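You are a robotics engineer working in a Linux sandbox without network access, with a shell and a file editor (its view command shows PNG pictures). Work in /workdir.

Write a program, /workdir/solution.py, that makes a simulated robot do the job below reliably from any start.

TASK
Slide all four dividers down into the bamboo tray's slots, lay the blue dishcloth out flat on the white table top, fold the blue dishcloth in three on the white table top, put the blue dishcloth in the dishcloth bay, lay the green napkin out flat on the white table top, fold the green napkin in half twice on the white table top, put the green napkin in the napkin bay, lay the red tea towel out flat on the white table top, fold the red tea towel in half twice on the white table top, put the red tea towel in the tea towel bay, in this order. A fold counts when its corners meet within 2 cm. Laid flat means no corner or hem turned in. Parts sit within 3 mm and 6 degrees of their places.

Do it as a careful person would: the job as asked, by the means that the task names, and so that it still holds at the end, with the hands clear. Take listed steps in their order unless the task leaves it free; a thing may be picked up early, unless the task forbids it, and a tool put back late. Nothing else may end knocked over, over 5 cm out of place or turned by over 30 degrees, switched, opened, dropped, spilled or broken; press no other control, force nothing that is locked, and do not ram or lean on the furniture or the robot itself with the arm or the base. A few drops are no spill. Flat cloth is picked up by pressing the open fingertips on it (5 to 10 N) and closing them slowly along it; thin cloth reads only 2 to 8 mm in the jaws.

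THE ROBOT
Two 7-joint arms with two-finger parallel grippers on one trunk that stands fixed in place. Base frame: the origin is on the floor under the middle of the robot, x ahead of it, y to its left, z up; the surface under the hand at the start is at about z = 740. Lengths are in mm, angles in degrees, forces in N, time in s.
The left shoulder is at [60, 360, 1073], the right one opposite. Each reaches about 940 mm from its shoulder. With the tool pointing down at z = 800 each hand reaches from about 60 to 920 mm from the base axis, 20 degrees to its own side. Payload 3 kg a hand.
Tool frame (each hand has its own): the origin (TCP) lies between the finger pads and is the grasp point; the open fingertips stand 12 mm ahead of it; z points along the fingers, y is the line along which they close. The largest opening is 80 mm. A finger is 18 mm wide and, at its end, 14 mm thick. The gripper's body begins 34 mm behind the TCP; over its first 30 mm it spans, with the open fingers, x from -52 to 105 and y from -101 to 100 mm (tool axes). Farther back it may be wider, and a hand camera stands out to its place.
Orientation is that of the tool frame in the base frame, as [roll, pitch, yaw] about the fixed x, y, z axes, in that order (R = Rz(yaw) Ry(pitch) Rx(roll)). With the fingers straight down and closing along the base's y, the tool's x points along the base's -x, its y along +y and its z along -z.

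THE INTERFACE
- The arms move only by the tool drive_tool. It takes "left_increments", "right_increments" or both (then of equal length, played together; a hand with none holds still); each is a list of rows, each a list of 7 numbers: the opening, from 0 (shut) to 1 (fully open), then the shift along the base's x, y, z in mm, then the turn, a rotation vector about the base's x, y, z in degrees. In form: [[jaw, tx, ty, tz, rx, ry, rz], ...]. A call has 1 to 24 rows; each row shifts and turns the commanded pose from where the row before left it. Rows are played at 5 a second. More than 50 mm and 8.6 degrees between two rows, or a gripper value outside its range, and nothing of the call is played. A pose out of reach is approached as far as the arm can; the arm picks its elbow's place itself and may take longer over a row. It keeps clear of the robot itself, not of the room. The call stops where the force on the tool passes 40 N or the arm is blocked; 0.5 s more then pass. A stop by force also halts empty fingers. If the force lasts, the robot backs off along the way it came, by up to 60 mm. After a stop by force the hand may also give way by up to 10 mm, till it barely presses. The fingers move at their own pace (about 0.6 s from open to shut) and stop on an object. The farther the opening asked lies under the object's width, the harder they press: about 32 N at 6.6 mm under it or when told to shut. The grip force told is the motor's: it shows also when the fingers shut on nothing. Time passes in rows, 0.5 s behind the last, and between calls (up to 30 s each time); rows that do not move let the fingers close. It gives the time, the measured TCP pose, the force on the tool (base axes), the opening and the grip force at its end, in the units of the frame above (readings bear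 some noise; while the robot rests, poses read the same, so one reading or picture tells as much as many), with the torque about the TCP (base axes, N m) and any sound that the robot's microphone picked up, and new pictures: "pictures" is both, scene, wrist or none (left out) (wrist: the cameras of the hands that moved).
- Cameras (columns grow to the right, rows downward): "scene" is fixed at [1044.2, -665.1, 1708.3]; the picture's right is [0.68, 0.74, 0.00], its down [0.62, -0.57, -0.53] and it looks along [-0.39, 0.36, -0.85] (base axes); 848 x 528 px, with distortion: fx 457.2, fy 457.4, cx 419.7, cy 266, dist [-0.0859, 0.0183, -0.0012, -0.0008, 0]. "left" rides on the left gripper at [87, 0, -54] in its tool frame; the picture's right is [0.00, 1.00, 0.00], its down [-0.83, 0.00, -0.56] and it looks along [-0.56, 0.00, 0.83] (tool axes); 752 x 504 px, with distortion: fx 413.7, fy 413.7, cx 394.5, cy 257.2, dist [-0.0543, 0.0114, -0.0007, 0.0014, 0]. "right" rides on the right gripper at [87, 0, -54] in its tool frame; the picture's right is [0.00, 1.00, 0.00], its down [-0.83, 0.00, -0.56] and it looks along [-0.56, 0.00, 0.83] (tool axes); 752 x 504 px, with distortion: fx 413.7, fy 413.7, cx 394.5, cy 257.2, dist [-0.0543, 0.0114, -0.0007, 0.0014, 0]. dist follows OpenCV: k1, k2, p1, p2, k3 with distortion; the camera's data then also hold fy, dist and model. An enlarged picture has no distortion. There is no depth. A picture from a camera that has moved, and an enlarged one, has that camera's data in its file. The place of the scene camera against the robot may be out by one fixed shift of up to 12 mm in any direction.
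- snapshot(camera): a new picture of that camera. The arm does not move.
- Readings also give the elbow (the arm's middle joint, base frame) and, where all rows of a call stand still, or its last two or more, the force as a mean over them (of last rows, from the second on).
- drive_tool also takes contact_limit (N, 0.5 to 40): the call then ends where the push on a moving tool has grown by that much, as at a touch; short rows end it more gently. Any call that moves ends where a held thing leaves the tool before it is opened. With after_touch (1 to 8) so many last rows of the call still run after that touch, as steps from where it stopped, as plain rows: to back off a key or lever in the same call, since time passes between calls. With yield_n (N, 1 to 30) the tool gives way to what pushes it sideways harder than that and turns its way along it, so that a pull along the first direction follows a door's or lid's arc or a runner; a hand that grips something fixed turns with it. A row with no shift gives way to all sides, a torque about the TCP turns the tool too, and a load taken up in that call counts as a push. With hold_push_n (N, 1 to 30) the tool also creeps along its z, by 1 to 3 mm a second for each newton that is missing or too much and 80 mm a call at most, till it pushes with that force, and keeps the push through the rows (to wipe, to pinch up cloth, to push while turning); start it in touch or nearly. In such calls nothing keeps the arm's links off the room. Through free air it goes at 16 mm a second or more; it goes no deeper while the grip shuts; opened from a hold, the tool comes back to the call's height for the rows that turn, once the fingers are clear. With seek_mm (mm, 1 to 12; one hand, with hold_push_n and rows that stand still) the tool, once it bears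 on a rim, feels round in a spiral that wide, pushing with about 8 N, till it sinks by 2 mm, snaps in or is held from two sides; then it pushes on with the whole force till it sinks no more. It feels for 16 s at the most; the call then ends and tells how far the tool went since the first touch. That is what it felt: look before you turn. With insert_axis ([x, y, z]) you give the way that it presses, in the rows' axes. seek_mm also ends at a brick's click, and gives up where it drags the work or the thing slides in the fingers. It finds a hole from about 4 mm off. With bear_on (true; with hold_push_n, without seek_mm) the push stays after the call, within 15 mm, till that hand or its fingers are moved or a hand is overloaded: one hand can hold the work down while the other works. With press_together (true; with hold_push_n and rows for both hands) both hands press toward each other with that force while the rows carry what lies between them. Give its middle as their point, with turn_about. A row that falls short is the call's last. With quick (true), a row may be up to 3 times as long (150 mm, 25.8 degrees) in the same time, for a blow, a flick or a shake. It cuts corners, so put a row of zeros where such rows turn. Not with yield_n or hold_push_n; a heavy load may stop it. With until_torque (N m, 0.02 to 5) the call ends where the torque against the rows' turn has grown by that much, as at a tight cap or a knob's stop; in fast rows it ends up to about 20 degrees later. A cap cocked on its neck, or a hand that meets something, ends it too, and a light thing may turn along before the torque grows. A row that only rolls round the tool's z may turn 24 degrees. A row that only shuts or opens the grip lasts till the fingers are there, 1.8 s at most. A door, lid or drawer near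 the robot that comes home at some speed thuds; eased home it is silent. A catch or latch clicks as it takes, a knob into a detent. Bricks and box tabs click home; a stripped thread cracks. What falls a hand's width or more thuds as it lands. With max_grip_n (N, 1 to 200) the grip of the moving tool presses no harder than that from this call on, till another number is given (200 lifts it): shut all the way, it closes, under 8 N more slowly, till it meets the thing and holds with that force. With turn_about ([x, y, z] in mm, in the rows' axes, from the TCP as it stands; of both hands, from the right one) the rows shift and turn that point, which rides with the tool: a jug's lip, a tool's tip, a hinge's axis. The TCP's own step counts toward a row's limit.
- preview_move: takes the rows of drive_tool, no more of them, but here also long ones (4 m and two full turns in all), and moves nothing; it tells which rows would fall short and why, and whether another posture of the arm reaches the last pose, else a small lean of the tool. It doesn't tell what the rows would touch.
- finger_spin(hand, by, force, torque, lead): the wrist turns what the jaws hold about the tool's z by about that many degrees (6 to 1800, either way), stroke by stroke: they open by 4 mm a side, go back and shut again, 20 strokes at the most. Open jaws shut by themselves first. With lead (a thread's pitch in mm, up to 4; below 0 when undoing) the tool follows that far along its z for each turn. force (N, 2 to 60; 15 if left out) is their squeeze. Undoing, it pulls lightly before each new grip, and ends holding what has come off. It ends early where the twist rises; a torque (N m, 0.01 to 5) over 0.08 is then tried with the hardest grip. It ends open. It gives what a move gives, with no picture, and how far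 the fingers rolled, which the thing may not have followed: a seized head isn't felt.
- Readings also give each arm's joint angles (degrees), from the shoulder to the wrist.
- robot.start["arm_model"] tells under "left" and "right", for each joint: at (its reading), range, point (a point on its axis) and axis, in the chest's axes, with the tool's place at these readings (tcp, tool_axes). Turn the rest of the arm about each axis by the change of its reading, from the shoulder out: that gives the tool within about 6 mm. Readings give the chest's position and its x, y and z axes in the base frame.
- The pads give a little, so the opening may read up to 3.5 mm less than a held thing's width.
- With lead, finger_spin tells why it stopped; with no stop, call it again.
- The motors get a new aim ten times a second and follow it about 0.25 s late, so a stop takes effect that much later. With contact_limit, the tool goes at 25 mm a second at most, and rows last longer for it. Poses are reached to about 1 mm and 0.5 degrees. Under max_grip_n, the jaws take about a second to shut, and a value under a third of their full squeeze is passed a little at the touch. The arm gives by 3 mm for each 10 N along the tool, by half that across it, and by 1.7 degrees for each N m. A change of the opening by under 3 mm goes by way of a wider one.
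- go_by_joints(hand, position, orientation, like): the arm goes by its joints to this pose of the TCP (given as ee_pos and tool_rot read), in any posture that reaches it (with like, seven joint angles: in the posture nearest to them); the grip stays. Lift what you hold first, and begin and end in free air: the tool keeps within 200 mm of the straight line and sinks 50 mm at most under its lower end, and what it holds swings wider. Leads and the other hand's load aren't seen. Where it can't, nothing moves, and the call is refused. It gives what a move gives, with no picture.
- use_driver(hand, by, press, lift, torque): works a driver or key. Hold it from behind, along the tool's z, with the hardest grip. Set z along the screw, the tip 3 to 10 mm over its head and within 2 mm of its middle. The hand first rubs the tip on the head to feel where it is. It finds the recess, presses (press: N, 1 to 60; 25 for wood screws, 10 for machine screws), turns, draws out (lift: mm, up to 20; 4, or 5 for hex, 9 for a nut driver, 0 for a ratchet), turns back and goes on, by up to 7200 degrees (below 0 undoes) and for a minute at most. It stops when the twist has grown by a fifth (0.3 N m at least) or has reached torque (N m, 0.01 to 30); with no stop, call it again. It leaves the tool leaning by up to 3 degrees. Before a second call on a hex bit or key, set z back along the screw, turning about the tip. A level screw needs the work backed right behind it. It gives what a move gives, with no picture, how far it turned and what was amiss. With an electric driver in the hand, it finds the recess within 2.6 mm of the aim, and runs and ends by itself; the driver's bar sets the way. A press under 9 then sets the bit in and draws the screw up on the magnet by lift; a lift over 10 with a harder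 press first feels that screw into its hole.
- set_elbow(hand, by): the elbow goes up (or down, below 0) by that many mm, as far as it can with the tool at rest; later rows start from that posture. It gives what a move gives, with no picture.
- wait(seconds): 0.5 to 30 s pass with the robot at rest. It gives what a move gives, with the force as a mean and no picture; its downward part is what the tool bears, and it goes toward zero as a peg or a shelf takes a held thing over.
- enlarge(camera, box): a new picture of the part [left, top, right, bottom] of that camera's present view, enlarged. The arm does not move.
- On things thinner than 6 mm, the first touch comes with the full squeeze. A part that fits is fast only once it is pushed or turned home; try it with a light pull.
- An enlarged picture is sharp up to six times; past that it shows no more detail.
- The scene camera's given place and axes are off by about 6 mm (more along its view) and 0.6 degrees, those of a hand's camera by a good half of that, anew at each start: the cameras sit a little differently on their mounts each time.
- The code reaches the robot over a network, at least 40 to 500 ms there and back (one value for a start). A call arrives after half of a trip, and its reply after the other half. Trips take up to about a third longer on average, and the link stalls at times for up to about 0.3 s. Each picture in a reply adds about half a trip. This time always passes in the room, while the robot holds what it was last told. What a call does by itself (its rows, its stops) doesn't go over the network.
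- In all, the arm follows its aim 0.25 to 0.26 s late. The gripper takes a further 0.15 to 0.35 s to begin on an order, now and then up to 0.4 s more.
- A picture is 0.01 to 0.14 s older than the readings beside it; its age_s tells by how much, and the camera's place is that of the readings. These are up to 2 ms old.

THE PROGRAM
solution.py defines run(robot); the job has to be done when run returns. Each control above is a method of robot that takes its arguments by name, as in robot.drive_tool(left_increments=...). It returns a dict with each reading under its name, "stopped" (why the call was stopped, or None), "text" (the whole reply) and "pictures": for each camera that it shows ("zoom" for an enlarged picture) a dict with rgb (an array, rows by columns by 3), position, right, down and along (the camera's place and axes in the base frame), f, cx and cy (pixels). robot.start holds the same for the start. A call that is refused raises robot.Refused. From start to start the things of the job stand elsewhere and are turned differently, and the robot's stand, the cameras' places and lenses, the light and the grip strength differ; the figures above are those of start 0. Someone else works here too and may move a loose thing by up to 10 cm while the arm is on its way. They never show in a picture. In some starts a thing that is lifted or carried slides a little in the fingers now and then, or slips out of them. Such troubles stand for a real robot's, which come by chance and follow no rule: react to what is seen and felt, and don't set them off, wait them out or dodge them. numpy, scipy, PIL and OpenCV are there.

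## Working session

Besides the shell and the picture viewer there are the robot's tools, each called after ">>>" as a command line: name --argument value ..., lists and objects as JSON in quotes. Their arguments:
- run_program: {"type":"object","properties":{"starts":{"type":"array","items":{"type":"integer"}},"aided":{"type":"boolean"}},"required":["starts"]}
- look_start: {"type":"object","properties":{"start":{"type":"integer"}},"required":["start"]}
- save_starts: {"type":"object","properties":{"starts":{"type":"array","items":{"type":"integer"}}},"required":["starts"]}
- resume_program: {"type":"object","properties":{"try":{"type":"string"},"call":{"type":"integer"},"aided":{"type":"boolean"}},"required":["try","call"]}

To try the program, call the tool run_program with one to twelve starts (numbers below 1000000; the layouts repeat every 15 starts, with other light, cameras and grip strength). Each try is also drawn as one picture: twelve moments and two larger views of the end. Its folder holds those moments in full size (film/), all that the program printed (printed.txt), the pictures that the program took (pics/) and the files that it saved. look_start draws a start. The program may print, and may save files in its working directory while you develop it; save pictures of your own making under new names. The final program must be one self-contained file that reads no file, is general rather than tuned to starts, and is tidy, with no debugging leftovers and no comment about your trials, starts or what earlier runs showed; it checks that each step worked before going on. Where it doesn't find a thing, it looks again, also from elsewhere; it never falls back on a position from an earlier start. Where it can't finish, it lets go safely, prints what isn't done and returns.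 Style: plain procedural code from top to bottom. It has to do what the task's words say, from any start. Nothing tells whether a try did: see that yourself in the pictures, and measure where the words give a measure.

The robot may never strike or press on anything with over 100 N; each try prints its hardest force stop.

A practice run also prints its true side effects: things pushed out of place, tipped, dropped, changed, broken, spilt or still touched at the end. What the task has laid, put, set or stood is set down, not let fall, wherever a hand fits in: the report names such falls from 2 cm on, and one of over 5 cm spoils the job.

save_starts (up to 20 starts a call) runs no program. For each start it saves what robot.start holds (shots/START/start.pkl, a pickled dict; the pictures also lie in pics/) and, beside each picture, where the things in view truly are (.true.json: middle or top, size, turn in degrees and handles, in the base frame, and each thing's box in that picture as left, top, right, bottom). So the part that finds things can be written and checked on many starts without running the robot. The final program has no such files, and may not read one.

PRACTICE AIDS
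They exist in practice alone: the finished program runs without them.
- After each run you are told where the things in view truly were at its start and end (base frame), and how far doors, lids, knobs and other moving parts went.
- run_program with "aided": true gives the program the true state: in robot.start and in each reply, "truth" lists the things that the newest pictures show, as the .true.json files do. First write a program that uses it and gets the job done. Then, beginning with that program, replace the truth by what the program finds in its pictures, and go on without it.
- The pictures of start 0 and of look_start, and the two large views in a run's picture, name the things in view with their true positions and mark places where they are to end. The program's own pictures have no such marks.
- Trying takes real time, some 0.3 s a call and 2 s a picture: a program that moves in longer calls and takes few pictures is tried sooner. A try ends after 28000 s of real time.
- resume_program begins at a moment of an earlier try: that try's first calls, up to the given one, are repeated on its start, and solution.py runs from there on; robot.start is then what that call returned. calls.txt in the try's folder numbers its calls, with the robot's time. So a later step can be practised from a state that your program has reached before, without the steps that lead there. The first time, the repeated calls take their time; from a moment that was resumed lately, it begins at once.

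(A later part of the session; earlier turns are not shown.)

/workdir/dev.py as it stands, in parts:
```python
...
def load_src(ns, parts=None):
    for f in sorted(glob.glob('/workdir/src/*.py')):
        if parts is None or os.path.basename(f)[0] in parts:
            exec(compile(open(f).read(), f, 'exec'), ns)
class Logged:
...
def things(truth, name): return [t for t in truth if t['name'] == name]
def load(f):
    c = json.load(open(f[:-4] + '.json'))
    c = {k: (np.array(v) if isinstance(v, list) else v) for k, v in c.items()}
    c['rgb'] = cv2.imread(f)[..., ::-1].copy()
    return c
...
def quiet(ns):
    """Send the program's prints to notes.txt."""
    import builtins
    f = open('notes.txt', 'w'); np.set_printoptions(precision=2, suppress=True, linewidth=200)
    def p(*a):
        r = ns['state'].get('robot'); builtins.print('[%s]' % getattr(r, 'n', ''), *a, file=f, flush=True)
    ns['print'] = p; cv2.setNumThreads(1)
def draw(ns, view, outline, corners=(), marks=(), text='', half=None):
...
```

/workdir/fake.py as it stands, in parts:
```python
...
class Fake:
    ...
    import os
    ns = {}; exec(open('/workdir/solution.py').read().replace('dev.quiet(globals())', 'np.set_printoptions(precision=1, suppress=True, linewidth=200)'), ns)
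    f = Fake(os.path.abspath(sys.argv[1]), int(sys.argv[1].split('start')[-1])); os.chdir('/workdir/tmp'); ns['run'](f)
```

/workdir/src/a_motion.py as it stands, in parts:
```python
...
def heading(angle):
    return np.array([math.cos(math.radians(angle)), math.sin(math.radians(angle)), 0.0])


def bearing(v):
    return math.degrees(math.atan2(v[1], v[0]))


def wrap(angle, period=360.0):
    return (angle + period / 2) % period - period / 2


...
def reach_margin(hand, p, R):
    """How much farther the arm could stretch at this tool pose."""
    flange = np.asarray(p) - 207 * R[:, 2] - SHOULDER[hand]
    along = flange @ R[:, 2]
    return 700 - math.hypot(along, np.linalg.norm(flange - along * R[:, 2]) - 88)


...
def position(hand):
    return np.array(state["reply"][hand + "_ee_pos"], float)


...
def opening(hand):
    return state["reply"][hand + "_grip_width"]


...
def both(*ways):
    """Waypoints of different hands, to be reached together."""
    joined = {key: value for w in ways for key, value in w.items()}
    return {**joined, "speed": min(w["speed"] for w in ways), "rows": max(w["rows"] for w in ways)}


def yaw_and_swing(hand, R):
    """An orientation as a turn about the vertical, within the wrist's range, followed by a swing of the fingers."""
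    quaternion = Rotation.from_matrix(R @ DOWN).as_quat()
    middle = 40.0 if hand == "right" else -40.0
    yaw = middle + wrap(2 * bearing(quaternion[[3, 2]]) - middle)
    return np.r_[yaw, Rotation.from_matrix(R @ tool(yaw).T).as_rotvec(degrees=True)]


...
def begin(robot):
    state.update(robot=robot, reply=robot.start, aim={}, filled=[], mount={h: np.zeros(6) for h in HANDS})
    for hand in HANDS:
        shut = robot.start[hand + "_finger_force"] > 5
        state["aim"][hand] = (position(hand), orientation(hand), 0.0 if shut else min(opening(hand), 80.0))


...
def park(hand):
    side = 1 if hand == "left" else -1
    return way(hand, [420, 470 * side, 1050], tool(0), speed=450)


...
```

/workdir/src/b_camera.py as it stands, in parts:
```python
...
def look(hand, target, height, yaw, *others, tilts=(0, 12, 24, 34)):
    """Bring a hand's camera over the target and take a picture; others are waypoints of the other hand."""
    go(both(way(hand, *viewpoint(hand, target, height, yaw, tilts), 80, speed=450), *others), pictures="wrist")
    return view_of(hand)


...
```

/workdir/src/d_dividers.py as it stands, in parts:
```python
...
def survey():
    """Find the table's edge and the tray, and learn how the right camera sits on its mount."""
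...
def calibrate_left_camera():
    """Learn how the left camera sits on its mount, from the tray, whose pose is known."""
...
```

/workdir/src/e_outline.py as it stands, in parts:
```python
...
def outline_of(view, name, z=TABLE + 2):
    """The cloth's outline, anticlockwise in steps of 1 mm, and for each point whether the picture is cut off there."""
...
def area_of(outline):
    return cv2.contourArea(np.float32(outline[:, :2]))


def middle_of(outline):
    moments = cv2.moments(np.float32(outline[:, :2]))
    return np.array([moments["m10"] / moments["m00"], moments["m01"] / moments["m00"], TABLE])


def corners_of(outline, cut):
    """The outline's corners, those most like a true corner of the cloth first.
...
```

View /workdir/tmp/m.png

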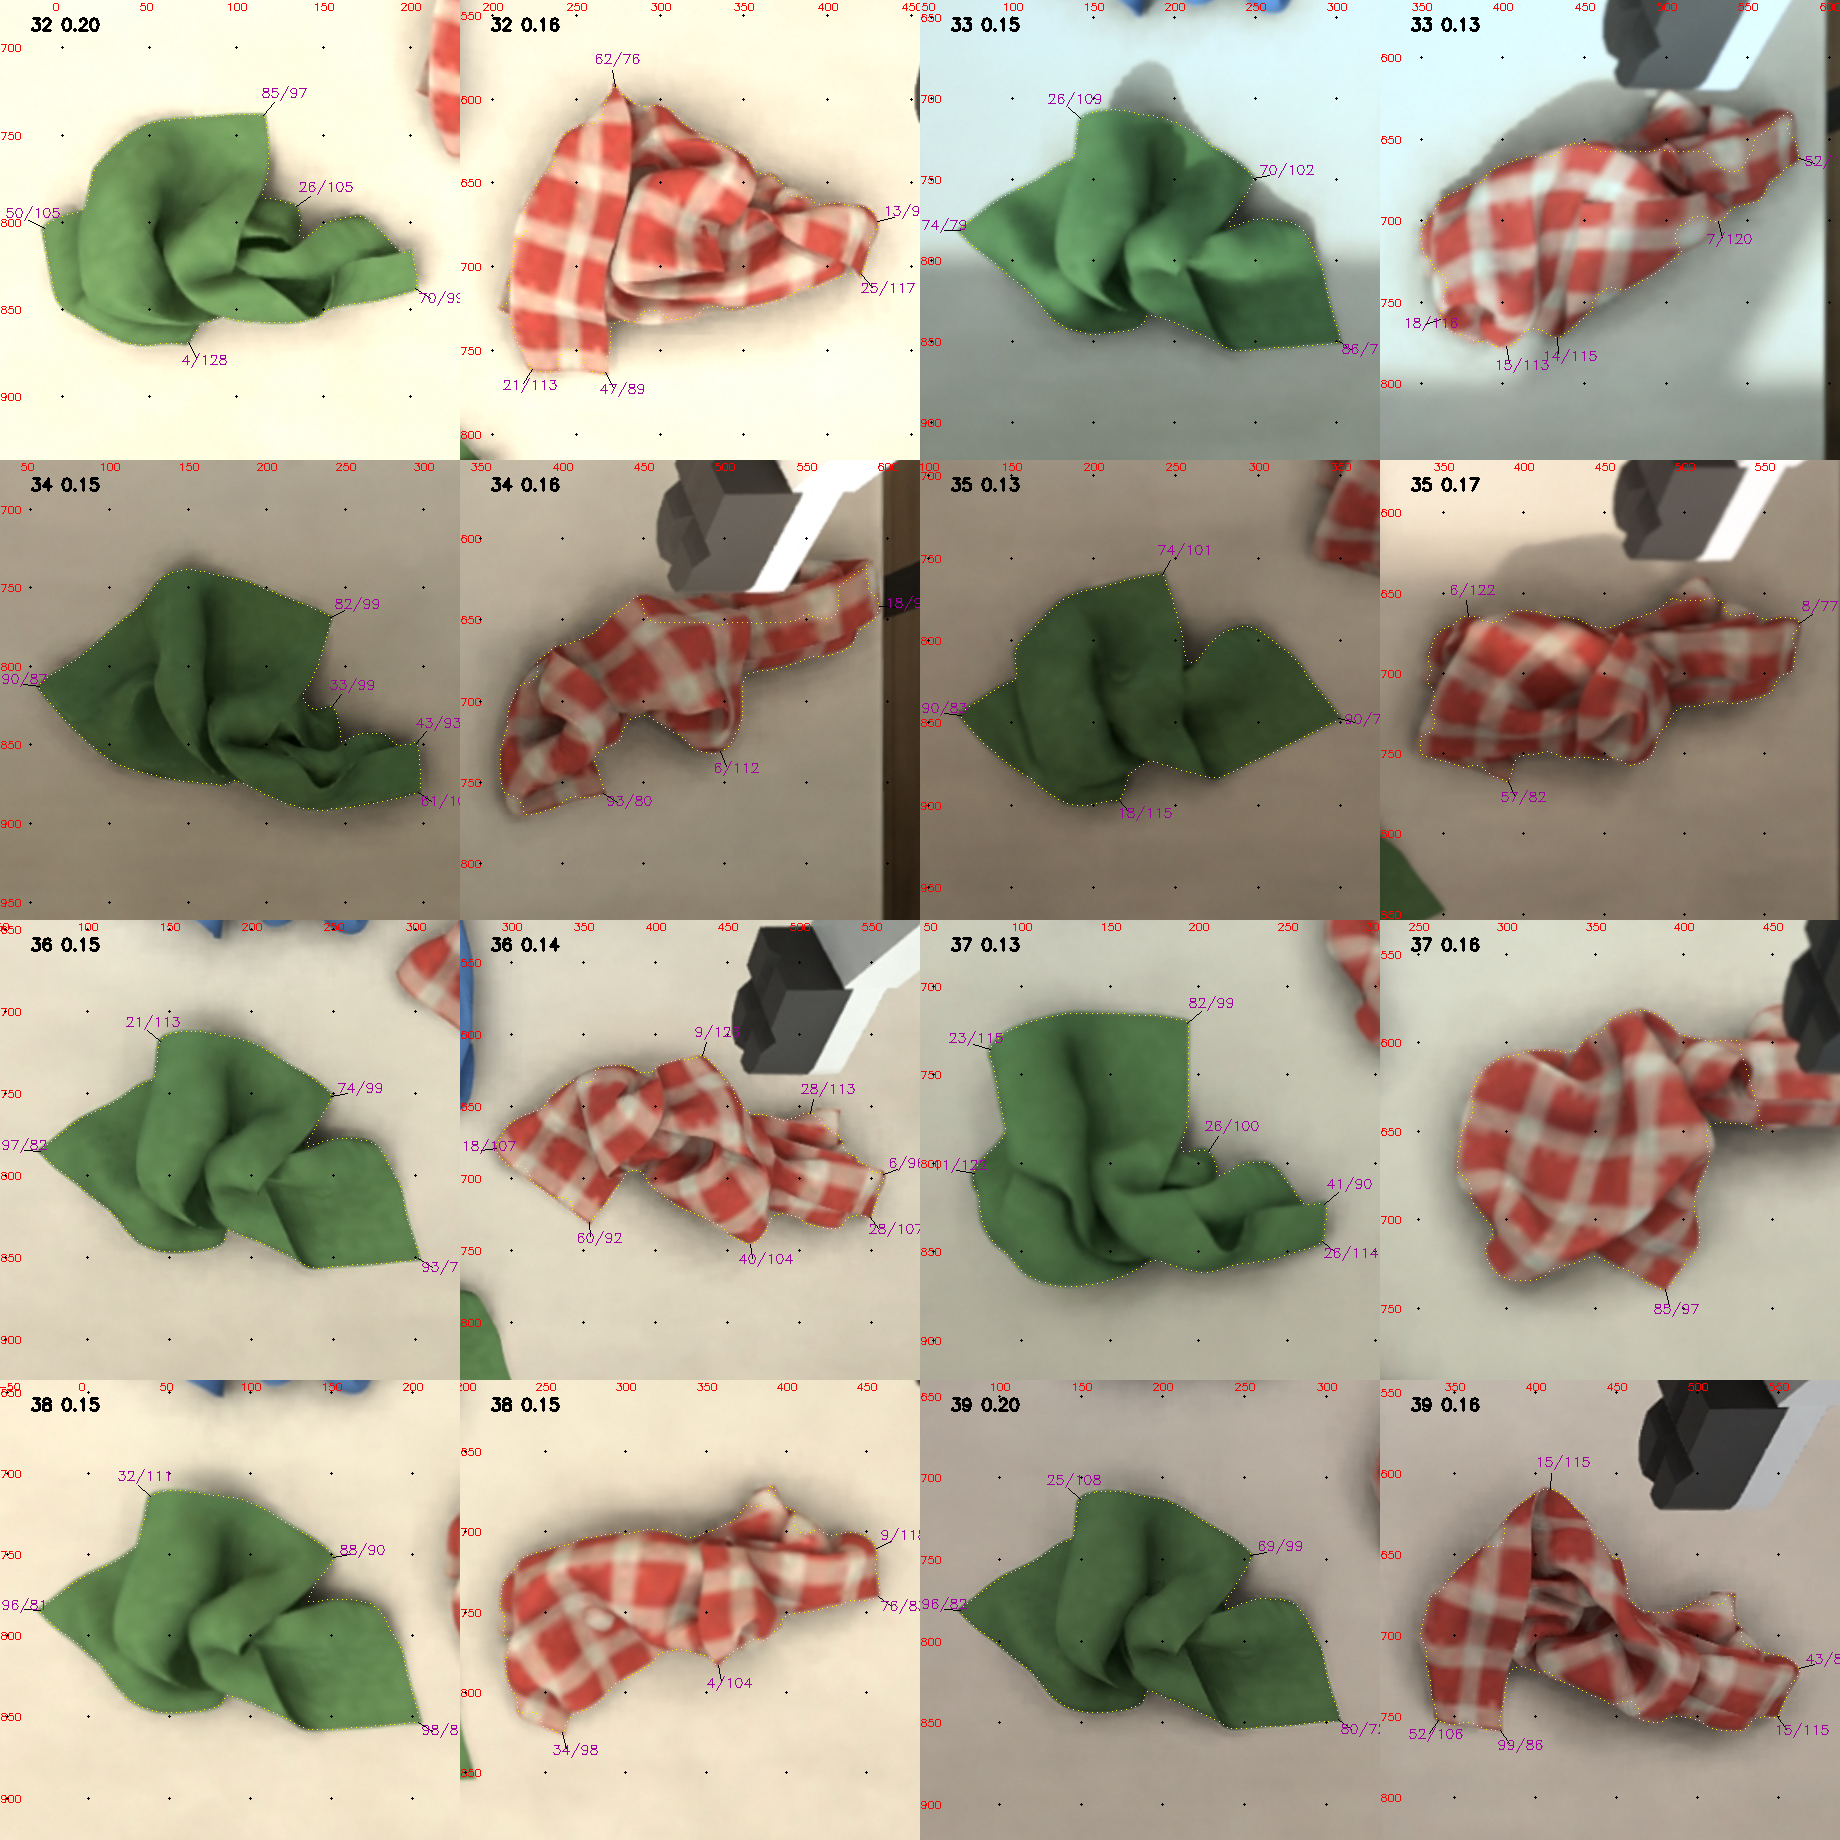

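```bash
cd /workdir && cat > src/f_handling.py <<'EOF'


# ---------------------------------------------------------------- handling cloth

SIDE = {"left": 1, "right": -1}
OTHER = {"left": "right", "right": "left"}
TOUCH = TABLE + FINGERTIP + 3.5


def reaching(hand, p, yaw):
    """The orientation with this yaw that leans out no more than it must for the hand to reach p."""
    toward = bearing(np.asarray(p) - SHOULDER[hand])
    leans = np.arange(0, 71, 2.0)
    margins = [reach_margin(hand, p, tool(yaw, lean, toward)) for lean in leans]
    return tool(yaw, leans[np.argmax(np.minimum(margins, 8))], toward)


def carry(hand, p, yaw, **pace):
    return way(hand, p, reaching(hand, p, yaw), **pace)


def nearer_hand(p):
    return "left" if p[1] > 0 else "right"


def has_cloth(hand):
    return 1.0 < opening(hand) < 40 and aim(hand)[2] == 0


def see_cloth(name, near, height=480):
    """Look down on a cloth till all of it shows. Gives the picture, its outline and where that is cut off."""
    for _ in range(3):
        hand = nearer_hand(near)
        view = look(hand, near - [0.15 * height, 0, 0], height, -180 * SIDE[hand], park(OTHER[hand]))
        outline, cut = outline_of(view, name)
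        if outline is None or not cut.any():
            break
        near, height = at((outline.min(0) + outline.max(0)) / 2, TABLE), height + 40
    return view, outline, cut


def pinch(spots, gap=30):
    """Press the open fingertips on the cloth and close them slowly along it; spots gives each hand's place and yaw."""
    poses = {hand: (at(p, TOUCH), reaching(hand, at(p, TOUCH + 20), yaw)) for hand, (p, yaw) in spots.items()}
    go(both(*[way(hand, p + 90 * UP, reaching(hand, p + 90 * UP, spots[hand][1]), gap, speed=450) for hand, (p, R) in poses.items()],
            *[park(hand) for hand in HANDS if hand not in spots]))
    go(both(*[way(hand, p + 25 * UP, R) for hand, (p, R) in poses.items()]),
       both(*[way(hand, p + 6 * UP, speed=60) for hand, (p, R) in poses.items()]))
    go(both(*[way(hand, rows=5) for hand in spots]), hold_push_n=7)
    before = [(position(h)[2], state["reply"][h + "_force"][2]) for h in spots]
    go(both(*[way(hand, aim(hand)[0] + [0.5, 0, 0], jaw=0, rows=state.get("close", 8)) for hand in spots]),
       both(*[way(hand, rows=3) for hand in spots]), hold_push_n=7)
    print("pinch", before, [(h, position(h)[2], opening(h)) for h in spots], state["reply"]["time"])
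    return all(has_cloth(hand) for hand in spots)


def release(hands, gap=30):
    go(both(*[way(hand, jaw=gap) for hand in hands]), both(*[way(hand, rows=1) for hand in hands]),
       both(*[carry(hand, aim(hand)[0] + 70 * UP, yaw_and_swing(hand, aim(hand)[1])[0], speed=200) for hand in hands]))


def inside_corner(corner, inset=8.0):
    return corner["tip"] + inset * heading(corner["inward"])


def hang_and_draw(name, corner, y):
    """Let the cloth hang from one corner, and draw it out over the table so that its other corners show."""
    hand = nearer_hand(corner["tip"] + [0, 1, 0])
    side, length = SIDE[hand], math.hypot(*CLOTHS[name]["sides"])
    yaw = -90 * side + wrap(corner["inward"] - 90 + 90 * side, 180)
    spot = inside_corner(corner)
    if pinch({hand: (spot, yaw)}):
        start = np.array([640, y + side * (length / 2 + 70), TABLE + length + 15])
        end = np.array([640, y - side * length / 2, TOUCH + 8])
        go(carry(hand, at(spot, TABLE + 120), yaw), carry(hand, start, -90 * side, speed=300), way(hand, rows=2), pictures="wrist")
        print("hung", opening(hand), state["reply"]["stopped"])
        if has_cloth(hand):
            go(carry(hand, end + [0, 90 * side, 25], -90 * side), carry(hand, end, -90 * side, speed=150))
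    release([hand])


def stretch_and_lay(name, pair, body, y):
    """Lift the cloth by two corners, pull the hem between them straight, and lay the cloth down toward the robot."""
    corners = dict(zip(("right", "left"), sorted(pair, key=lambda c: c["tip"][1])))
    axis = corners["left"]["tip"] - corners["right"]["tip"]
    behind = 90 if np.cross(axis, body - corners["right"]["tip"])[2] > 0 else -90
    spots = {hand: (inside_corner(c), -90 * SIDE[hand] + bearing(axis) - 90 + wrap(c["inward"] - bearing(axis) - behind))
             for hand, c in corners.items()}
    short, long = CLOTHS[name]["sides"]

    def hold(x, z, span, **pace):
        return both(*[carry(hand, [x, y + SIDE[hand] * span / 2, z], -90 * SIDE[hand], **pace) for hand in HANDS])

    if not pinch(spots):
        return release(HANDS)
    span = np.linalg.norm(position("left") - position("right"))
    go(both(*[carry(hand, at(spot, TABLE + 120), yaw) for hand, (spot, yaw) in spots.items()]),
       hold(660, TABLE + long + 40, span - 10), hold(660, TABLE + long + 40, span - 10, rows=2))
    if all(map(has_cloth, HANDS)):
        go(hold(660, TABLE + long + 40, math.hypot(short, long) + 20, speed=25), contact_limit=3, pictures="both")
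        print("stretched", span, position("left")[1] - position("right")[1], [(opening(h), state["reply"][h + "_force"]) for h in HANDS], state["reply"]["stopped"])
        span = position("left")[1] - position("right")[1] - 5
    if all(map(has_cloth, HANDS)):
        near = state["edge"] + 35
        go(hold(660, TABLE + long + 40, span), hold(890, TABLE + long + 15, span), hold(890, TABLE + long + 15, span, rows=2),
           hold(near + 70, TOUCH + 35, span), hold(near, TOUCH + 6, span, speed=150))
        print("laid", [opening(h) for h in HANDS], state["reply"]["stopped"])
    else:
        go(both(*[carry(hand, at(aim(hand)[0] - [120, 0, 0], TOUCH + 30), -90 * SIDE[hand]) for hand in HANDS]))
    release(HANDS)
EOF
cat >> dev.py <<'EOF'
class Cap(Exception): pass
def dump_dividers(ns):
    """Practice only: get the dividers out of the work area by the true state."""
    st, go, way, tool, at = ns['state'], ns['go'], ns['way'], ns['tool'], ns['at']
    y = st['tray'][1]
    for rep in range(3):
        ns['look']('right', (640, y + 330), 480, 90)
        ds = [d for d in things(st['robot'].truth, 'tray divider') if d['centre'][1] > y + 200 and d['centre'][2] > 700]
        if not ds: break
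        for d in sorted(ds, key=lambda d: d['centre'][0]):
            p = at(d['centre'], max(d['centre'][2] + 10, 754)); a = d['yaw'] % 180
            lean = next((l for l in range(0, 40, 2) if ns['reach_margin']('right', p, tool(a, l, a - 90)) > 0), 40)
            R = tool(a, lean, a - 90)
            go(way('right', p - 70 * R[:, 2], R, 44 if d['centre'][2] > 755 else 70, speed=600), way('right', p, speed=200), way('right', jaw=0))
            go(way('right', p + [-20, 0, 100], speed=300), way('right', [560 + 10 * ds.index(d), y - 200, 880], tool(0), speed=600), way('right', jaw=70))
def bin_cloth(ns, name, to=None):
    st, go, way, at = ns['state'], ns['go'], ns['way'], ns['at']
    t = things(st['robot'].start['truth'], name)[0]; p = at(t['centre'], 760)
    h = 'left' if to is not None else 'right'
    if h == 'right' and ns['reach_margin'](h, p, ns['DOWN']) < -30:
        bin_cloth(ns, name, np.array([620., 0, 0])); p = np.array([620., 0, 760])
    yaw = -90 * ns['SIDE'][h]
    go(ns['both'](ns['carry'](h, p + [0, 0, 90], yaw, jaw=70, speed=500), ns['park'](ns['OTHER'][h])), ns['carry'](h, p + [0, 0, 6], yaw, speed=150), way(h, jaw=0))
    to = np.array([800, st['tray'][1] - 50, 0]) if to is None else to
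    go(ns['carry'](h, at(p, 950), yaw), ns['carry'](h, at(to, 950), yaw, speed=400), ns['carry'](h, at(to, 800), yaw), way(h, jaw=70), ns['carry'](h, at(to, 950), yaw, speed=400))
EOF
cat > solution.py <<'EOF'
import sys, time, os, traceback
sys.path.insert(0, '/workdir')
import dev
dev.load_src(globals()); dev.quiet(globals())
def run(robot):
    robot = dev.Logged(robot); begin(robot)
    k = int(os.getcwd().split('start')[-1]) if 'start' in os.getcwd() else int(robot.start['pictures']['scene']['rgb'].sum())
    print(os.getcwd(), k)
    name = list(CLOTHS)[k % 3]; state['close'] = (8, 3)[k // 3 % 2]
    survey(); dev.dump_dividers(globals()); calibrate_left_camera()
    c = state['tray'][1] + 355
    if k % 3 == 0: dev.bin_cloth(globals(), 'green napkin', np.array([900, c + 540, 0]))
    if k % 3 >= 1: dev.bin_cloth(globals(), 'blue dishcloth')
    if k % 3 == 2: dev.bin_cloth(globals(), 'green napkin')
    near = at(dev.things(robot.start['truth'], name)[0]['centre'], TABLE)
    y = 20 if k % 3 == 2 else -40
    print(name, state['close'], state['reply']['time'])
    for n in range(7):
        view, outline, cut = see_cloth(name, near)
        if outline is None: break
        corners = [q for q in corners_of(outline, cut) if q['tip'][0] > state['edge'] + 5]
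        rect = cv2.minAreaRect(np.float32(outline[:, :2])); near = middle_of(outline)
        print('round', n, state['reply']['time'], 'area', area_of(outline), rect[1], area_of(outline) / np.prod(rect[1]))
        def ok(h, q): return reach_margin(h, q['tip'] + 30 * UP, DOWN) > -25
        pairs = [(a['rating'] * b['rating'], a, b) for a in corners for b in corners if a['tip'][1] < b['tip'][1] and ok('right', a) and ok('left', b)
                 and 190 < np.linalg.norm(a['tip'] - b['tip']) < (470 if k % 3 == 2 else 290)]
        pair = max(pairs, key=lambda p: p[0]) if pairs else None
        two = n >= (2 if k % 3 == 2 else 1) and pair and pair[0] > 0.03
        one = max(corners, key=lambda q: q['rating'] * (1 if ok(nearer_hand(q['tip']), q) else 0.2))
        cv2.imwrite('r%d.png' % n, dev.draw(globals(), view, outline, corners, [q['tip'] for q in (pair[1:] if two else [one])], '%d r%d' % (k, n)))
        if n == 6 or state['reply']['time'] > 260: break
        if two: stretch_and_lay(name, pair[1:], near, y); near = np.array([640, y, TABLE])
        else: hang_and_draw(name, one, y); near = np.array([640, y, TABLE])
EOF
cat > fake2.py <<'EOF'
import sys, os, fake, numpy as np, json, pickle
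ns = {}; exec(open('/workdir/solution.py').read().replace('dev.quiet(globals())', 'np.set_printoptions(precision=1, suppress=True, linewidth=200)'), ns)
k = int(sys.argv[1].split('start')[-1])
f = fake.Fake(os.path.abspath(sys.argv[1]), k, lambda s, h: 3.0)
f.start['truth'] = json.load(open(f'/workdir/shots/{k % 15}/pics/000_scene.true.json'))['things']
os.makedirs(f'/workdir/tmp/start{sys.argv[2]}', exist_ok=True); os.chdir(f'/workdir/tmp/start{sys.argv[2]}'); ns['run'](f)
EOF
ls shots/0/pics; python3 fake2.py runs/009_start37 1 | cut -c1-200 | tail -30
```

```text
000_left.json
000_left.png
000_left.true.json
000_right.json
000_right.png
000_right.true.json
000_scene.json
000_scene.png
000_scene.true.json
/workdir/tmp/start1 1
calibrated [ 753.5 -505.   740.     0.1    0.     0. ] 437 [ 0.8 -0.2 -2.4 -0.   0.4  0.1] [np.float32(0.2198966), np.float32(0.0058575957)] 462.0
left 136 [ 0.1 -0.5  7.1 -0.7 -0.3  0.4]
green napkin 8 0.0
round 0 0.0 area 18929.026449197438 (150.7871551513672, 191.5020294189453) 0.6555269479694019
pinch [(np.float64(761.5), -0.4)] [('left', np.float64(761.5), 3.0)] 0.0
hung 3.0 None
```

```bash
cd /workdir && cat >> fake2.py <<'EOF'
if len(sys.argv) > 3:
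    a = {'tip': np.array([640., -200, 742]), 'inward': 80}; b = {'tip': np.array([550., 30, 742]), 'inward': -20}
    ns['stretch_and_lay']('red tea towel', (a, b), np.array([650., 0, 740]), 0)
    ns['hang_and_draw']('red tea towel', a, 0)
EOF
python3 fake2.py runs/009_start37 2 x | cut -c1-200 | tail -8; cut -c1-200 tmp/start2/calls.log | tail -18
```

```text
pinch [(np.float64(761.5), -0.4)] [('left', np.float64(761.5), 3.0)] 0.0
hung 3.0 None
round 6 0.0 area 17766.85462754965 (168.70814514160156, 155.06854248046875) 0.6791266815355365
pinch [(np.float64(761.5), -0.2), (np.float64(761.5), -0.4)] [('right', np.float64(761.5), 3.0), ('left', np.float64(761.5), 3.0)] 0.0
stretched 234.89480624313515 560.9 [(3.0, [1.0, 0.3, -0.4]), (3.0, [0.3, -0.8, -0.2])] None
laid [3.0, 3.0] None
pinch [(np.float64(761.5), -0.2)] [('right', np.float64(761.5), 3.0)] 0.0
hung 3.0 None
104 real 10 sim 0.0 drive_tool rows 4 {'pictures': 'wrist', 'quick': True} | l [538.1, 360.7, 1166.4] [180.0, -34.3, 0.0] f [1.0, 0.3, -0.4] w 80.0 | r [420.0, -470.0, 1050.0] [180.0, 0.0, -180.0] f [
105 real 10 sim 0.0 drive_tool rows 1 {'pictures': 'wrist', 'quick': True} | l [532.1, 360.7, 1206.4] [180.0, -34.3, 0.0] f [1.0, 0.3, -0.4] w 80.0 | r [420.0, -470.0, 1050.0] [180.0, 0.0, -180.0] f [
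106 real 10 sim 0.0 drive_tool rows 13 {'quick': True} | l [557.5, 27.3, 845.5] [180.0, 0.0, 70.0] f [1.0, 0.3, -0.4] w 30.0 | r [641.4, -192.1, 845.5] [180.0, 0.0, -10.0] f [0.3, -0.8, -0.2] w 30.0
107 real 10 sim 0.0 drive_tool rows 4 {} | l [557.5, 27.3, 761.5] [180.0, 0.0, 70.0] f [1.0, 0.3, -0.4] w 30.0 | r [641.4, -192.1, 761.5] [180.0, 0.0, -10.0] f [0.3, -0.8, -0.2] w 30.0
108 real 10 sim 0.0 drive_tool rows 5 {'hold_push_n': 7} | l [557.5, 27.3, 761.5] [180.0, 0.0, 70.0] f [1.0, 0.3, -0.4] w 30.0 | r [641.4, -192.1, 761.5] [180.0, 0.0, -10.0] f [0.3, -0.8, -0.2] w 30.0
109 real 10 sim 0.0 drive_tool rows 11 {'hold_push_n': 7} | l [558.0, 27.3, 761.5] [180.0, 0.0, 70.0] f [1.0, 0.3, -0.4] w 3.0 | r [641.9, -192.1, 761.5] [180.0, 0.0, -10.0] f [0.3, -0.8, -0.2] w 3.0
110 real 10 sim 0.0 drive_tool rows 16 {} | l [660.0, 112.5, 1230.0] [-180.0, 0.0, 90.0] f [1.0, 0.3, -0.4] w 3.0 | r [660.0, -112.4, 1230.0] [180.0, 0.0, -90.0] f [0.3, -0.8, -0.2] w 3.0
111 real 10 sim 0.0 drive_tool rows 24 {'contact_limit': 3} | l [660.0, 231.1, 1230.0] [-180.0, 0.0, 90.0] f [1.0, 0.3, -0.4] w 3.0 | r [660.0, -231.0, 1230.0] [180.0, 0.0, -90.0] f [0.3, -0.8, -0.2] 
112 real 10 sim 0.0 drive_tool rows 10 {'pictures': 'both', 'contact_limit': 3} | l [660.0, 280.5, 1230.0] [-180.0, 0.0, 90.0] f [1.0, 0.3, -0.4] w 3.0 | r [660.0, -280.4, 1230.0] [180.0, 0.0, -90.0] 
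113 real 11 sim 0.0 drive_tool rows 22 {} | l [497.0, 278.0, 761.5] [-180.0, 0.0, 90.0] f [1.0, 0.3, -0.4] w 3.0 | r [497.0, -277.9, 761.5] [180.0, 0.0, -90.0] f [0.3, -0.8, -0.2] w 3.0
114 real 11 sim 0.0 drive_tool rows 4 {} | l [497.0, 278.0, 831.5] [-180.0, 0.0, 90.0] f [1.0, 0.3, -0.4] w 30.0 | r [497.0, -277.9, 831.5] [180.0, 0.0, -90.0] f [0.3, -0.8, -0.2] w 30.0
115 real 11 sim 0.0 drive_tool rows 7 {'quick': True} | l [420.0, 470.0, 1050.0] [-180.0, 0.0, 180.0] f [1.0, 0.3, -0.4] w 30.0 | r [641.4, -192.1, 845.5] [180.0, 0.0, -10.0] f [0.3, -0.8, -0.2] w 30.
116 real 11 sim 0.0 drive_tool rows 4 {} | r [641.4, -192.1, 761.5] [180.0, 0.0, -10.0] f [0.3, -0.8, -0.2] w 30.0
117 real 11 sim 0.0 drive_tool rows 5 {'hold_push_n': 7} | r [641.4, -192.1, 761.5] [180.0, 0.0, -10.0] f [0.3, -0.8, -0.2] w 30.0
118 real 11 sim 0.0 drive_tool rows 11 {'hold_push_n': 7} | r [641.9, -192.1, 761.5] [180.0, 0.0, -10.0] f [0.3, -0.8, -0.2] w 3.0
119 real 11 sim 0.0 drive_tool rows 15 {'pictures': 'wrist', 'quick': True} | r [640.0, -340.4, 1295.8] [-180.0, 0.0, -90.0] f [0.3, -0.8, -0.2] w 3.0
120 real 11 sim 0.0 drive_tool rows 21 {} | r [640.0, 270.4, 763.5] [-153.8, 25.6, -83.9] f [0.3, -0.8, -0.2] w 3.0
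121 real 11 sim 0.0 drive_tool rows 4 {} | r [640.0, 270.4, 833.5] [-160.2, 20.2, -86.4] f [0.3, -0.8, -0.2] w 30.0
```

>>> run_program --starts '[45,46,47,48,49,50,51,52,53,54,55,56]' --aided true

```text
start 45: the program ran to its end; ended at 222 s after 62 calls; force stops 0; side effects: none; picture: runs/010_start45/film.png
truly, at the start (base frame, mm): tray divider middle [514.0, -163.0, 760.0], turned -85.0 degrees; tray divider middle [582.0, -229.0, 760.0], turned -83.0 degrees; tray divider middle [654.0, -225.0, 760.0], turned -91.0 degrees; tray divider middle [829.0, -235.0, 760.0], turned 128.0 degrees; blue dishcloth middle [560.0, 104.0, 755.0]; white table top top [820.0, -200.0, 740.0], turned -90.0 degrees; dishcloth bay top [575.0, -555.0, 745.0], turned -90.0 degrees; green napkin middle [815.0, 99.0, 756.0]; napkin bay top [725.0, -555.0, 745.0], turned -90.0 degrees; red tea towel middle [696.0, 326.0, 766.0]; tea towel bay top [902.0, -555.0, 745.0], turned -90.0 degrees; bamboo drawer tray middle [752.0, -555.0, 763.0], turned -90.0 degrees
truly, at the end (base frame, mm): tray divider middle [563.0, -745.0, 760.0], turned 179.0 degrees; tray divider middle [568.0, -787.0, 746.0], turned 174.0 degrees; tray divider middle [578.0, -778.0, 758.0], turned -178.0 degrees; tray divider middle [589.0, -845.0, 746.0], turned -5.0 degrees; blue dishcloth middle [628.0, -143.0, 757.0]; white table top top [820.0, -200.0, 740.0], turned -90.0 degrees; dishcloth bay top [575.0, -555.0, 745.0], turned -90.0 degrees; green napkin middle [904.0, 339.0, 759.0]; napkin bay top [725.0, -555.0, 745.0], turned -90.0 degrees; red tea towel middle [696.0, 326.0, 766.0]; tea towel bay top [902.0, -555.0, 745.0], turned -90.0 degrees

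start 46: the program ran to its end; ended at 223 s after 65 calls; force stops 0; side effects: none; picture: runs/010_start46/film.png
truly, at the start (base frame, mm): tray divider middle [525.0, -196.0, 760.0], turned 85.0 degrees; tray divider middle [595.0, -228.0, 760.0], turned -86.0 degrees; tray divider middle [659.0, -128.0, 760.0], turned -90.0 degrees; tray divider middle [874.0, -220.0, 760.0], turned 86.0 degrees; blue dishcloth middle [569.0, 85.0, 755.0]; white table top top [820.0, -200.0, 740.0], turned -90.0 degrees; dishcloth bay top [575.0, -555.0, 745.0], turned -90.0 degrees; green napkin middle [833.0, 88.0, 758.0]; napkin bay top [725.0, -555.0, 745.0], turned -90.0 degrees; red tea towel middle [669.0, 342.0, 758.0]; tea towel bay top [902.0, -555.0, 745.0], turned -90.0 degrees
truly, at the end (base frame, mm): tray divider middle [568.0, -737.0, 746.0], turned 177.0 degrees; tray divider middle [574.0, -779.0, 758.0], turned 177.0 degrees; tray divider middle [585.0, -739.0, 772.0], turned -4.0 degrees; blue dishcloth middle [809.0, -601.0, 770.0]; white table top top [820.0, -200.0, 740.0], turned -90.0 degrees; dishcloth bay top [576.0, -555.0, 745.0], turned -90.0 degrees; green napkin middle [633.0, 61.0, 745.0]; napkin bay top [726.0, -555.0, 745.0], turned -90.0 degrees; red tea towel middle [669.0, 342.0, 758.0]; tea towel bay top [902.0, -555.0, 745.0], turned -90.0 degrees

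start 47: the program ran to its end; ended at 201 s after 62 calls; force stops 0; side effects: none; picture: runs/010_start47/film.png
truly, at the start (base frame, mm): tray divider middle [552.0, -233.0, 760.0], turned -100.0 degrees; tray divider middle [643.0, -226.0, 760.0], turned -91.0 degrees; tray divider middle [706.0, -232.0, 760.0], turned -77.0 degrees; tray divider middle [844.0, -189.0, 760.0], turned 68.0 degrees; blue dishcloth middle [557.0, 93.0, 754.0]; white table top top [820.0, -200.0, 740.0], turned -90.0 degrees; dishcloth bay top [575.0, -555.0, 745.0], turned -90.0 degrees; green napkin middle [814.0, 87.0, 755.0]; napkin bay top [725.0, -555.0, 745.0], turned -90.0 degrees; red tea towel middle [684.0, 306.0, 759.0]; tea towel bay top [902.0, -555.0, 745.0], turned -90.0 degrees
truly, at the end (base frame, mm): tray divider middle [561.0, -754.0, 760.0], turned 179.0 degrees; tray divider middle [563.0, -805.0, 746.0], turned -173.0 degrees; tray divider middle [617.0, -586.0, 765.0], turned -147.0 degrees; tray divider middle [592.0, -793.0, 758.0], turned -5.0 degrees; blue dishcloth middle [802.0, -606.0, 763.0]; white table top top [820.0, -200.0, 740.0], turned -90.0 degrees; dishcloth bay top [575.0, -555.0, 745.0], turned -90.0 degrees; green napkin middle [806.0, -602.0, 790.0]; napkin bay top [725.0, -555.0, 745.0], turned -90.0 degrees; red tea towel middle [695.0, 300.0, 756.0]

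start 48: the program ran to its end; ended at 203 s after 60 calls; force stops 0; side effects: none; picture: runs/010_start48/film.png
truly, at the start (base frame, mm): tray divider middle [541.0, -120.0, 760.0], turned -78.0 degrees; tray divider middle [614.0, -92.0, 760.0], turned -92.0 degrees; tray divider middle [669.0, -19.0, 760.0], turned 87.0 degrees; tray divider middle [838.0, -93.0, 760.0], turned -64.0 degrees; blue dishcloth middle [570.0, 202.0, 756.0]; white table top top [820.0, -100.0, 740.0], turned -90.0 degrees; dishcloth bay top [575.0, -455.0, 745.0], turned -90.0 degrees; green napkin middle [791.0, 194.0, 757.0]; napkin bay top [725.0, -455.0, 745.0], turned -90.0 degrees; red tea towel middle [697.0, 456.0, 760.0]; tea towel bay top [902.0, -455.0, 745.0], turned -90.0 degrees; bamboo drawer tray middle [752.0, -455.0, 763.0], turned -90.0 degrees
truly, at the end (base frame, mm): tray divider middle [559.0, -639.0, 746.0], turned -179.0 degrees; tray divider middle [571.0, -736.0, 746.0], turned -174.0 degrees; tray divider middle [579.0, -681.0, 746.0], turned 1.0 degrees; tray divider middle [590.0, -735.0, 758.0], turned 177.0 degrees; blue dishcloth middle [645.0, 215.0, 755.0]; white table top top [820.0, -100.0, 740.0], turned -90.0 degrees; dishcloth bay top [576.0, -455.0, 745.0], turned -90.0 degrees; green napkin middle [916.0, 436.0, 757.0]; napkin bay top [726.0, -455.0, 745.0], turned -90.0 degrees; red tea towel middle [697.0, 456.0, 760.0]; tea towel bay top [902.0, -455.0, 745.0], turned -90.0 degrees

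start 49: the program ran to its end; ended at 183 s after 65 calls; force stops 3, the hardest at 40 N; side effects: none; picture: runs/010_start49/film.png
truly, at the start (base frame, mm): tray divider middle [543.0, -125.0, 760.0], turned 101.0 degrees; tray divider middle [653.0, -8.0, 760.0], turned -85.0 degrees; tray divider middle [880.0, -132.0, 760.0], turned 75.0 degrees; tray divider middle [764.0, -117.0, 760.0], turned -99.0 degrees; blue dishcloth middle [558.0, 220.0, 754.0]; white table top top [820.0, -100.0, 740.0], turned -90.0 degrees; dishcloth bay top [575.0, -455.0, 745.0], turned -90.0 degrees; green napkin middle [827.0, 188.0, 755.0]; napkin bay top [725.0, -455.0, 745.0], turned -90.0 degrees; red tea towel middle [676.0, 466.0, 760.0]; tea towel bay top [902.0, -455.0, 745.0], turned -90.0 degrees
truly, at the end (base frame, mm): tray divider middle [556.0, -684.0, 746.0], turned -2.0 degrees; tray divider middle [568.0, -652.0, 753.0], turned 178.0 degrees; tray divider middle [893.0, -138.0, 746.0], turned 75.0 degrees; tray divider middle [596.0, -631.0, 773.0], turned 180.0 degrees; blue dishcloth middle [809.0, -493.0, 768.0]; white table top top [820.0, -100.0, 740.0], turned -90.0 degrees; dishcloth bay top [576.0, -455.0, 745.0], turned -90.0 degrees; green napkin middle [663.0, -118.0, 750.0]; napkin bay top [726.0, -455.0, 745.0], turned -90.0 degrees; red tea towel middle [676.0, 466.0, 760.0]; tea towel bay top [902.0, -455.0, 745.0], turned -90.0 degrees

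start 50: the program ran to its end; ended at 208 s after 64 calls; force stops 0; side effects: none; picture: runs/010_start50/film.png
truly, at the start (base frame, mm): tray divider middle [511.0, -106.0, 760.0], turned -91.0 degrees; tray divider middle [818.0, -99.0, 760.0], turned 80.0 degrees; tray divider middle [674.0, -126.0, 760.0], turned -80.0 degrees; tray divider middle [758.0, -97.0, 760.0], turned -88.0 degrees; blue dishcloth middle [561.0, 207.0, 754.0]; white table top top [820.0, -100.0, 740.0], turned -90.0 degrees; dishcloth bay top [575.0, -455.0, 745.0], turned -90.0 degrees; green napkin middle [839.0, 221.0, 756.0]; napkin bay top [725.0, -455.0, 745.0], turned -90.0 degrees; red tea towel middle [704.0, 440.0, 760.0]; tea towel bay top [902.0, -455.0, 745.0], turned -90.0 degrees; bamboo drawer tray middle [752.0, -455.0, 763.0], turned -90.0 degrees
truly, at the end (base frame, mm): tray divider middle [557.0, -688.0, 746.0], turned 177.0 degrees; tray divider middle [564.0, -639.0, 758.0], turned -3.0 degrees; tray divider middle [575.0, -635.0, 746.0], turned 180.0 degrees; tray divider middle [585.0, -696.0, 758.0], turned 174.0 degrees; blue dishcloth middle [821.0, -489.0, 762.0]; white table top top [820.0, -100.0, 740.0], turned -90.0 degrees; dishcloth bay top [576.0, -455.0, 745.0], turned -90.0 degrees; green napkin middle [791.0, -519.0, 788.0]; napkin bay top [726.0, -455.0, 745.0], turned -90.0 degrees; red tea towel middle [640.0, -76.0, 747.0]; tea towel bay top [902.0, -455.0, 745.0], turned -90.0 degrees; bamboo drawer tray middle [752.0, -455.0, 763.0], turned -90.0 degrees

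start 51: the program ran to its end; ended at 204 s after 64 calls; force stops 0; side effects: none; picture: runs/010_start51/film.png
truly, at the start (base frame, mm): tray divider middle [546.0, -111.0, 760.0], turned -90.0 degrees; tray divider middle [592.0, -90.0, 760.0], turned -86.0 degrees; tray divider middle [672.0, -117.0, 760.0], turned 106.0 degrees; tray divider middle [787.0, -122.0, 760.0], turned 94.0 degrees; blue dishcloth middle [570.0, 202.0, 756.0]; white table top top [820.0, -100.0, 740.0], turned -90.0 degrees; dishcloth bay top [575.0, -455.0, 745.0], turned -90.0 degrees; green napkin middle [791.0, 194.0, 757.0]; napkin bay top [725.0, -455.0, 745.0], turned -90.0 degrees; red tea towel middle [682.0, 435.0, 761.0]; tea towel bay top [902.0, -455.0, 745.0], turned -90.0 degrees
truly, at the end (base frame, mm): tray divider middle [568.0, -648.0, 760.0], turned -180.0 degrees; tray divider middle [589.0, -732.0, 754.0], turned 12.0 degrees; tray divider middle [596.0, -651.0, 801.0], turned -1.0 degrees; blue dishcloth middle [623.0, -131.0, 757.0]; white table top top [820.0, -100.0, 740.0], turned -90.0 degrees; dishcloth bay top [575.0, -455.0, 745.0], turned -90.0 degrees; green napkin middle [913.0, 438.0, 756.0]; napkin bay top [725.0, -455.0, 745.0], turned -90.0 degrees; red tea towel middle [682.0, 435.0, 761.0]; tea towel bay top [902.0, -455.0, 745.0], turned -90.0 degrees

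start 52: the program ran to its end; ended at 237 s after 66 calls; force stops 0; side effects: none; picture: runs/010_start52/film.png
truly, at the start (base frame, mm): tray divider middle [542.0, -163.0, 760.0], turned -100.0 degrees; tray divider middle [637.0, -81.0, 760.0], turned -93.0 degrees; tray divider middle [835.0, -141.0, 760.0], turned -89.0 degrees; tray divider middle [715.0, -115.0, 760.0], turned -91.0 degrees; blue dishcloth middle [554.0, 134.0, 755.0]; white table top top [820.0, -150.0, 740.0], turned -90.0 degrees; dishcloth bay top [575.0, -505.0, 745.0], turned -90.0 degrees; green napkin middle [803.0, 166.0, 759.0]; napkin bay top [725.0, -505.0, 745.0], turned -90.0 degrees; red tea towel middle [648.0, 387.0, 761.0]; tea towel bay top [902.0, -505.0, 745.0], turned -90.0 degrees; bamboo drawer tray middle [752.0, -505.0, 763.0], turned -90.0 degrees
truly, at the end (base frame, mm): tray divider middle [559.0, -724.0, 760.0], turned 178.0 degrees; tray divider middle [575.0, -694.0, 746.0], turned 177.0 degrees; tray divider middle [580.0, -805.0, 746.0], turned -175.0 degrees; tray divider middle [589.0, -700.0, 772.0], turned 179.0 degrees; blue dishcloth middle [797.0, -552.0, 768.0]; white table top top [820.0, -150.0, 740.0], turned -90.0 degrees; dishcloth bay top [576.0, -504.0, 745.0], turned -90.0 degrees; green napkin middle [599.0, -31.0, 741.0]; napkin bay top [726.0, -505.0, 745.0], turned -90.0 degrees; red tea towel middle [648.0, 387.0, 761.0]; tea towel bay top [902.0, -505.0, 745.0], turned -90.0 degrees

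start 53: the program ran to its end; ended at 253 s after 70 calls; force stops 0; side effects: none; picture: runs/010_start53/film.png
truly, at the start (base frame, mm): tray divider middle [537.0, -195.0, 760.0], turned -102.0 degrees; tray divider middle [627.0, -202.0, 760.0], turned -96.0 degrees; tray divider middle [675.0, -210.0, 760.0], turned -90.0 degrees; tray divider middle [869.0, -225.0, 760.0], turned -109.0 degrees; blue dishcloth middle [570.0, 102.0, 756.0]; white table top top [820.0, -200.0, 740.0], turned -90.0 degrees; dishcloth bay top [575.0, -555.0, 745.0], turned -90.0 degrees; green napkin middle [791.0, 94.0, 757.0]; napkin bay top [725.0, -555.0, 745.0], turned -90.0 degrees; red tea towel middle [736.0, 334.0, 761.0]; tea towel bay top [902.0, -555.0, 745.0], turned -90.0 degrees
truly, at the end (base frame, mm): tray divider middle [565.0, -790.0, 746.0], turned 178.0 degrees; tray divider middle [571.0, -744.0, 746.0], turned 177.0 degrees; tray divider middle [582.0, -743.0, 758.0], turned 179.0 degrees; tray divider middle [602.0, -791.0, 758.0], turned 178.0 degrees; blue dishcloth middle [808.0, -606.0, 762.0]; white table top top [820.0, -200.0, 740.0], turned -90.0 degrees; dishcloth bay top [576.0, -554.0, 745.0], turned -90.0 degrees; green napkin middle [804.0, -611.0, 795.0]; napkin bay top [726.0, -555.0, 745.0], turned -90.0 degrees; red tea towel middle [604.0, 45.0, 742.0]; tea towel bay top [902.0, -555.0, 745.0], turned -90.0 degrees

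start 54: the program ran to its end; ended at 229 s after 64 calls; force stops 0; side effects: none; picture: runs/010_start54/film.png
truly, at the start (base frame, mm): tray divider middle [658.0, -6.0, 760.0], turned 97.0 degrees; tray divider middle [600.0, -85.0, 760.0], turned -89.0 degrees; tray divider middle [865.0, -127.0, 760.0], turned 106.0 degrees; tray divider middle [730.0, -85.0, 760.0], turned -93.0 degrees; blue dishcloth middle [555.0, 194.0, 754.0]; white table top top [820.0, -100.0, 740.0], turned -90.0 degrees; dishcloth bay top [575.0, -455.0, 745.0], turned -90.0 degrees; green napkin middle [791.0, 194.0, 757.0]; napkin bay top [725.0, -455.0, 745.0], turned -90.0 degrees; red tea towel middle [705.0, 430.0, 760.0]; tea towel bay top [902.0, -455.0, 745.0], turned -90.0 degrees; bamboo drawer tray middle [752.0, -455.0, 763.0], turned -90.0 degrees
truly, at the end (base frame, mm): tray divider middle [557.0, -634.0, 751.0], turned 0.0 degrees; tray divider middle [576.0, -679.0, 770.0], turned 2.0 degrees; tray divider middle [584.0, -688.0, 758.0], turned -177.0 degrees; blue dishcloth middle [557.0, -57.0, 745.0]; white table top top [820.0, -100.0, 740.0], turned -90.0 degrees; dishcloth bay top [576.0, -455.0, 745.0], turned -90.0 degrees; green napkin middle [914.0, 436.0, 757.0]; napkin bay top [726.0, -455.0, 745.0], turned -90.0 degrees; red tea towel middle [705.0, 430.0, 760.0]; tea towel bay top [902.0, -455.0, 745.0], turned -90.0 degrees

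start 55: the program ran to its end; ended at 204 s after 60 calls; force stops 5, the hardest at 55 N; side effects: none; picture: runs/010_start55/film.png
truly, at the start (base frame, mm): tray divider middle [531.0, -115.0, 760.0], turned 73.0 degrees; tray divider middle [626.0, -103.0, 760.0], turned -93.0 degrees; tray divider middle [681.0, -104.0, 760.0], turned -89.0 degrees; tray divider middle [745.0, -119.0, 760.0], turned 98.0 degrees; blue dishcloth middle [570.0, 202.0, 756.0]; white table top top [820.0, -100.0, 740.0], turned -90.0 degrees; dishcloth bay top [575.0, -455.0, 745.0], turned -90.0 degrees; green napkin middle [803.0, 169.0, 753.0]; napkin bay top [725.0, -455.0, 745.0], turned -90.0 degrees; red tea towel middle [734.0, 408.0, 758.0]; tea towel bay top [902.0, -455.0, 745.0], turned -90.0 degrees
truly, at the end (base frame, mm): tray divider middle [563.0, -656.0, 760.0], turned -1.0 degrees; tray divider middle [582.0, -658.0, 801.0], turned -2.0 degrees; blue dishcloth middle [786.0, -499.0, 764.0]; white table top top [820.0, -100.0, 740.0], turned -90.0 degrees; dishcloth bay top [569.0, -430.0, 745.0], turned -94.0 degrees; green napkin middle [621.0, -125.0, 748.0]; napkin bay top [719.0, -439.0, 745.0], turned -94.0 degrees; red tea towel middle [734.0, 408.0, 758.0]; tea towel bay top [895.0, -450.0, 745.0], turned -94.0 degrees

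start 56: the program ran to its end; ended at 241 s after 80 calls; force stops 6, the hardest at 40 N; side effects: none; picture: runs/010_start56/film.png
truly, at the start (base frame, mm): tray divider middle [757.0, -124.0, 760.0], turned -69.0 degrees; tray divider middle [559.0, -124.0, 760.0], turned 106.0 degrees; tray divider middle [675.0, -110.0, 760.0], turned -90.0 degrees; tray divider middle [643.0, -96.0, 760.0], turned -91.0 degrees; blue dishcloth middle [570.0, 202.0, 756.0]; white table top top [820.0, -100.0, 740.0], turned -90.0 degrees; dishcloth bay top [575.0, -455.0, 745.0], turned -90.0 degrees; green napkin middle [791.0, 194.0, 757.0]; napkin bay top [725.0, -455.0, 745.0], turned -90.0 degrees; red tea towel middle [743.0, 432.0, 761.0]; tea towel bay top [902.0, -455.0, 745.0], turned -90.0 degrees; bamboo drawer tray middle [752.0, -455.0, 763.0], turned -90.0 degrees
truly, at the end (base frame, mm): tray divider middle [558.0, -740.0, 746.0], turned -172.0 degrees; tray divider middle [571.0, -656.0, 760.0], turned -2.0 degrees; tray divider middle [694.0, -104.0, 746.0], turned -90.0 degrees; tray divider middle [652.0, -93.0, 746.0], turned -90.0 degrees; blue dishcloth middle [801.0, -500.0, 762.0]; white table top top [820.0, -100.0, 740.0], turned -90.0 degrees; dishcloth bay top [572.0, -439.0, 745.0], turned -92.0 degrees; green napkin middle [797.0, -501.0, 794.0]; napkin bay top [722.0, -444.0, 745.0], turned -92.0 degrees; red tea towel middle [616.0, -26.0, 747.0]; tea towel bay top [898.0, -450.0, 745.0], turned -92.0 degrees; bamboo drawer tray middle [748.0, -445.0, 763.0], turned -92.0 degrees
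```

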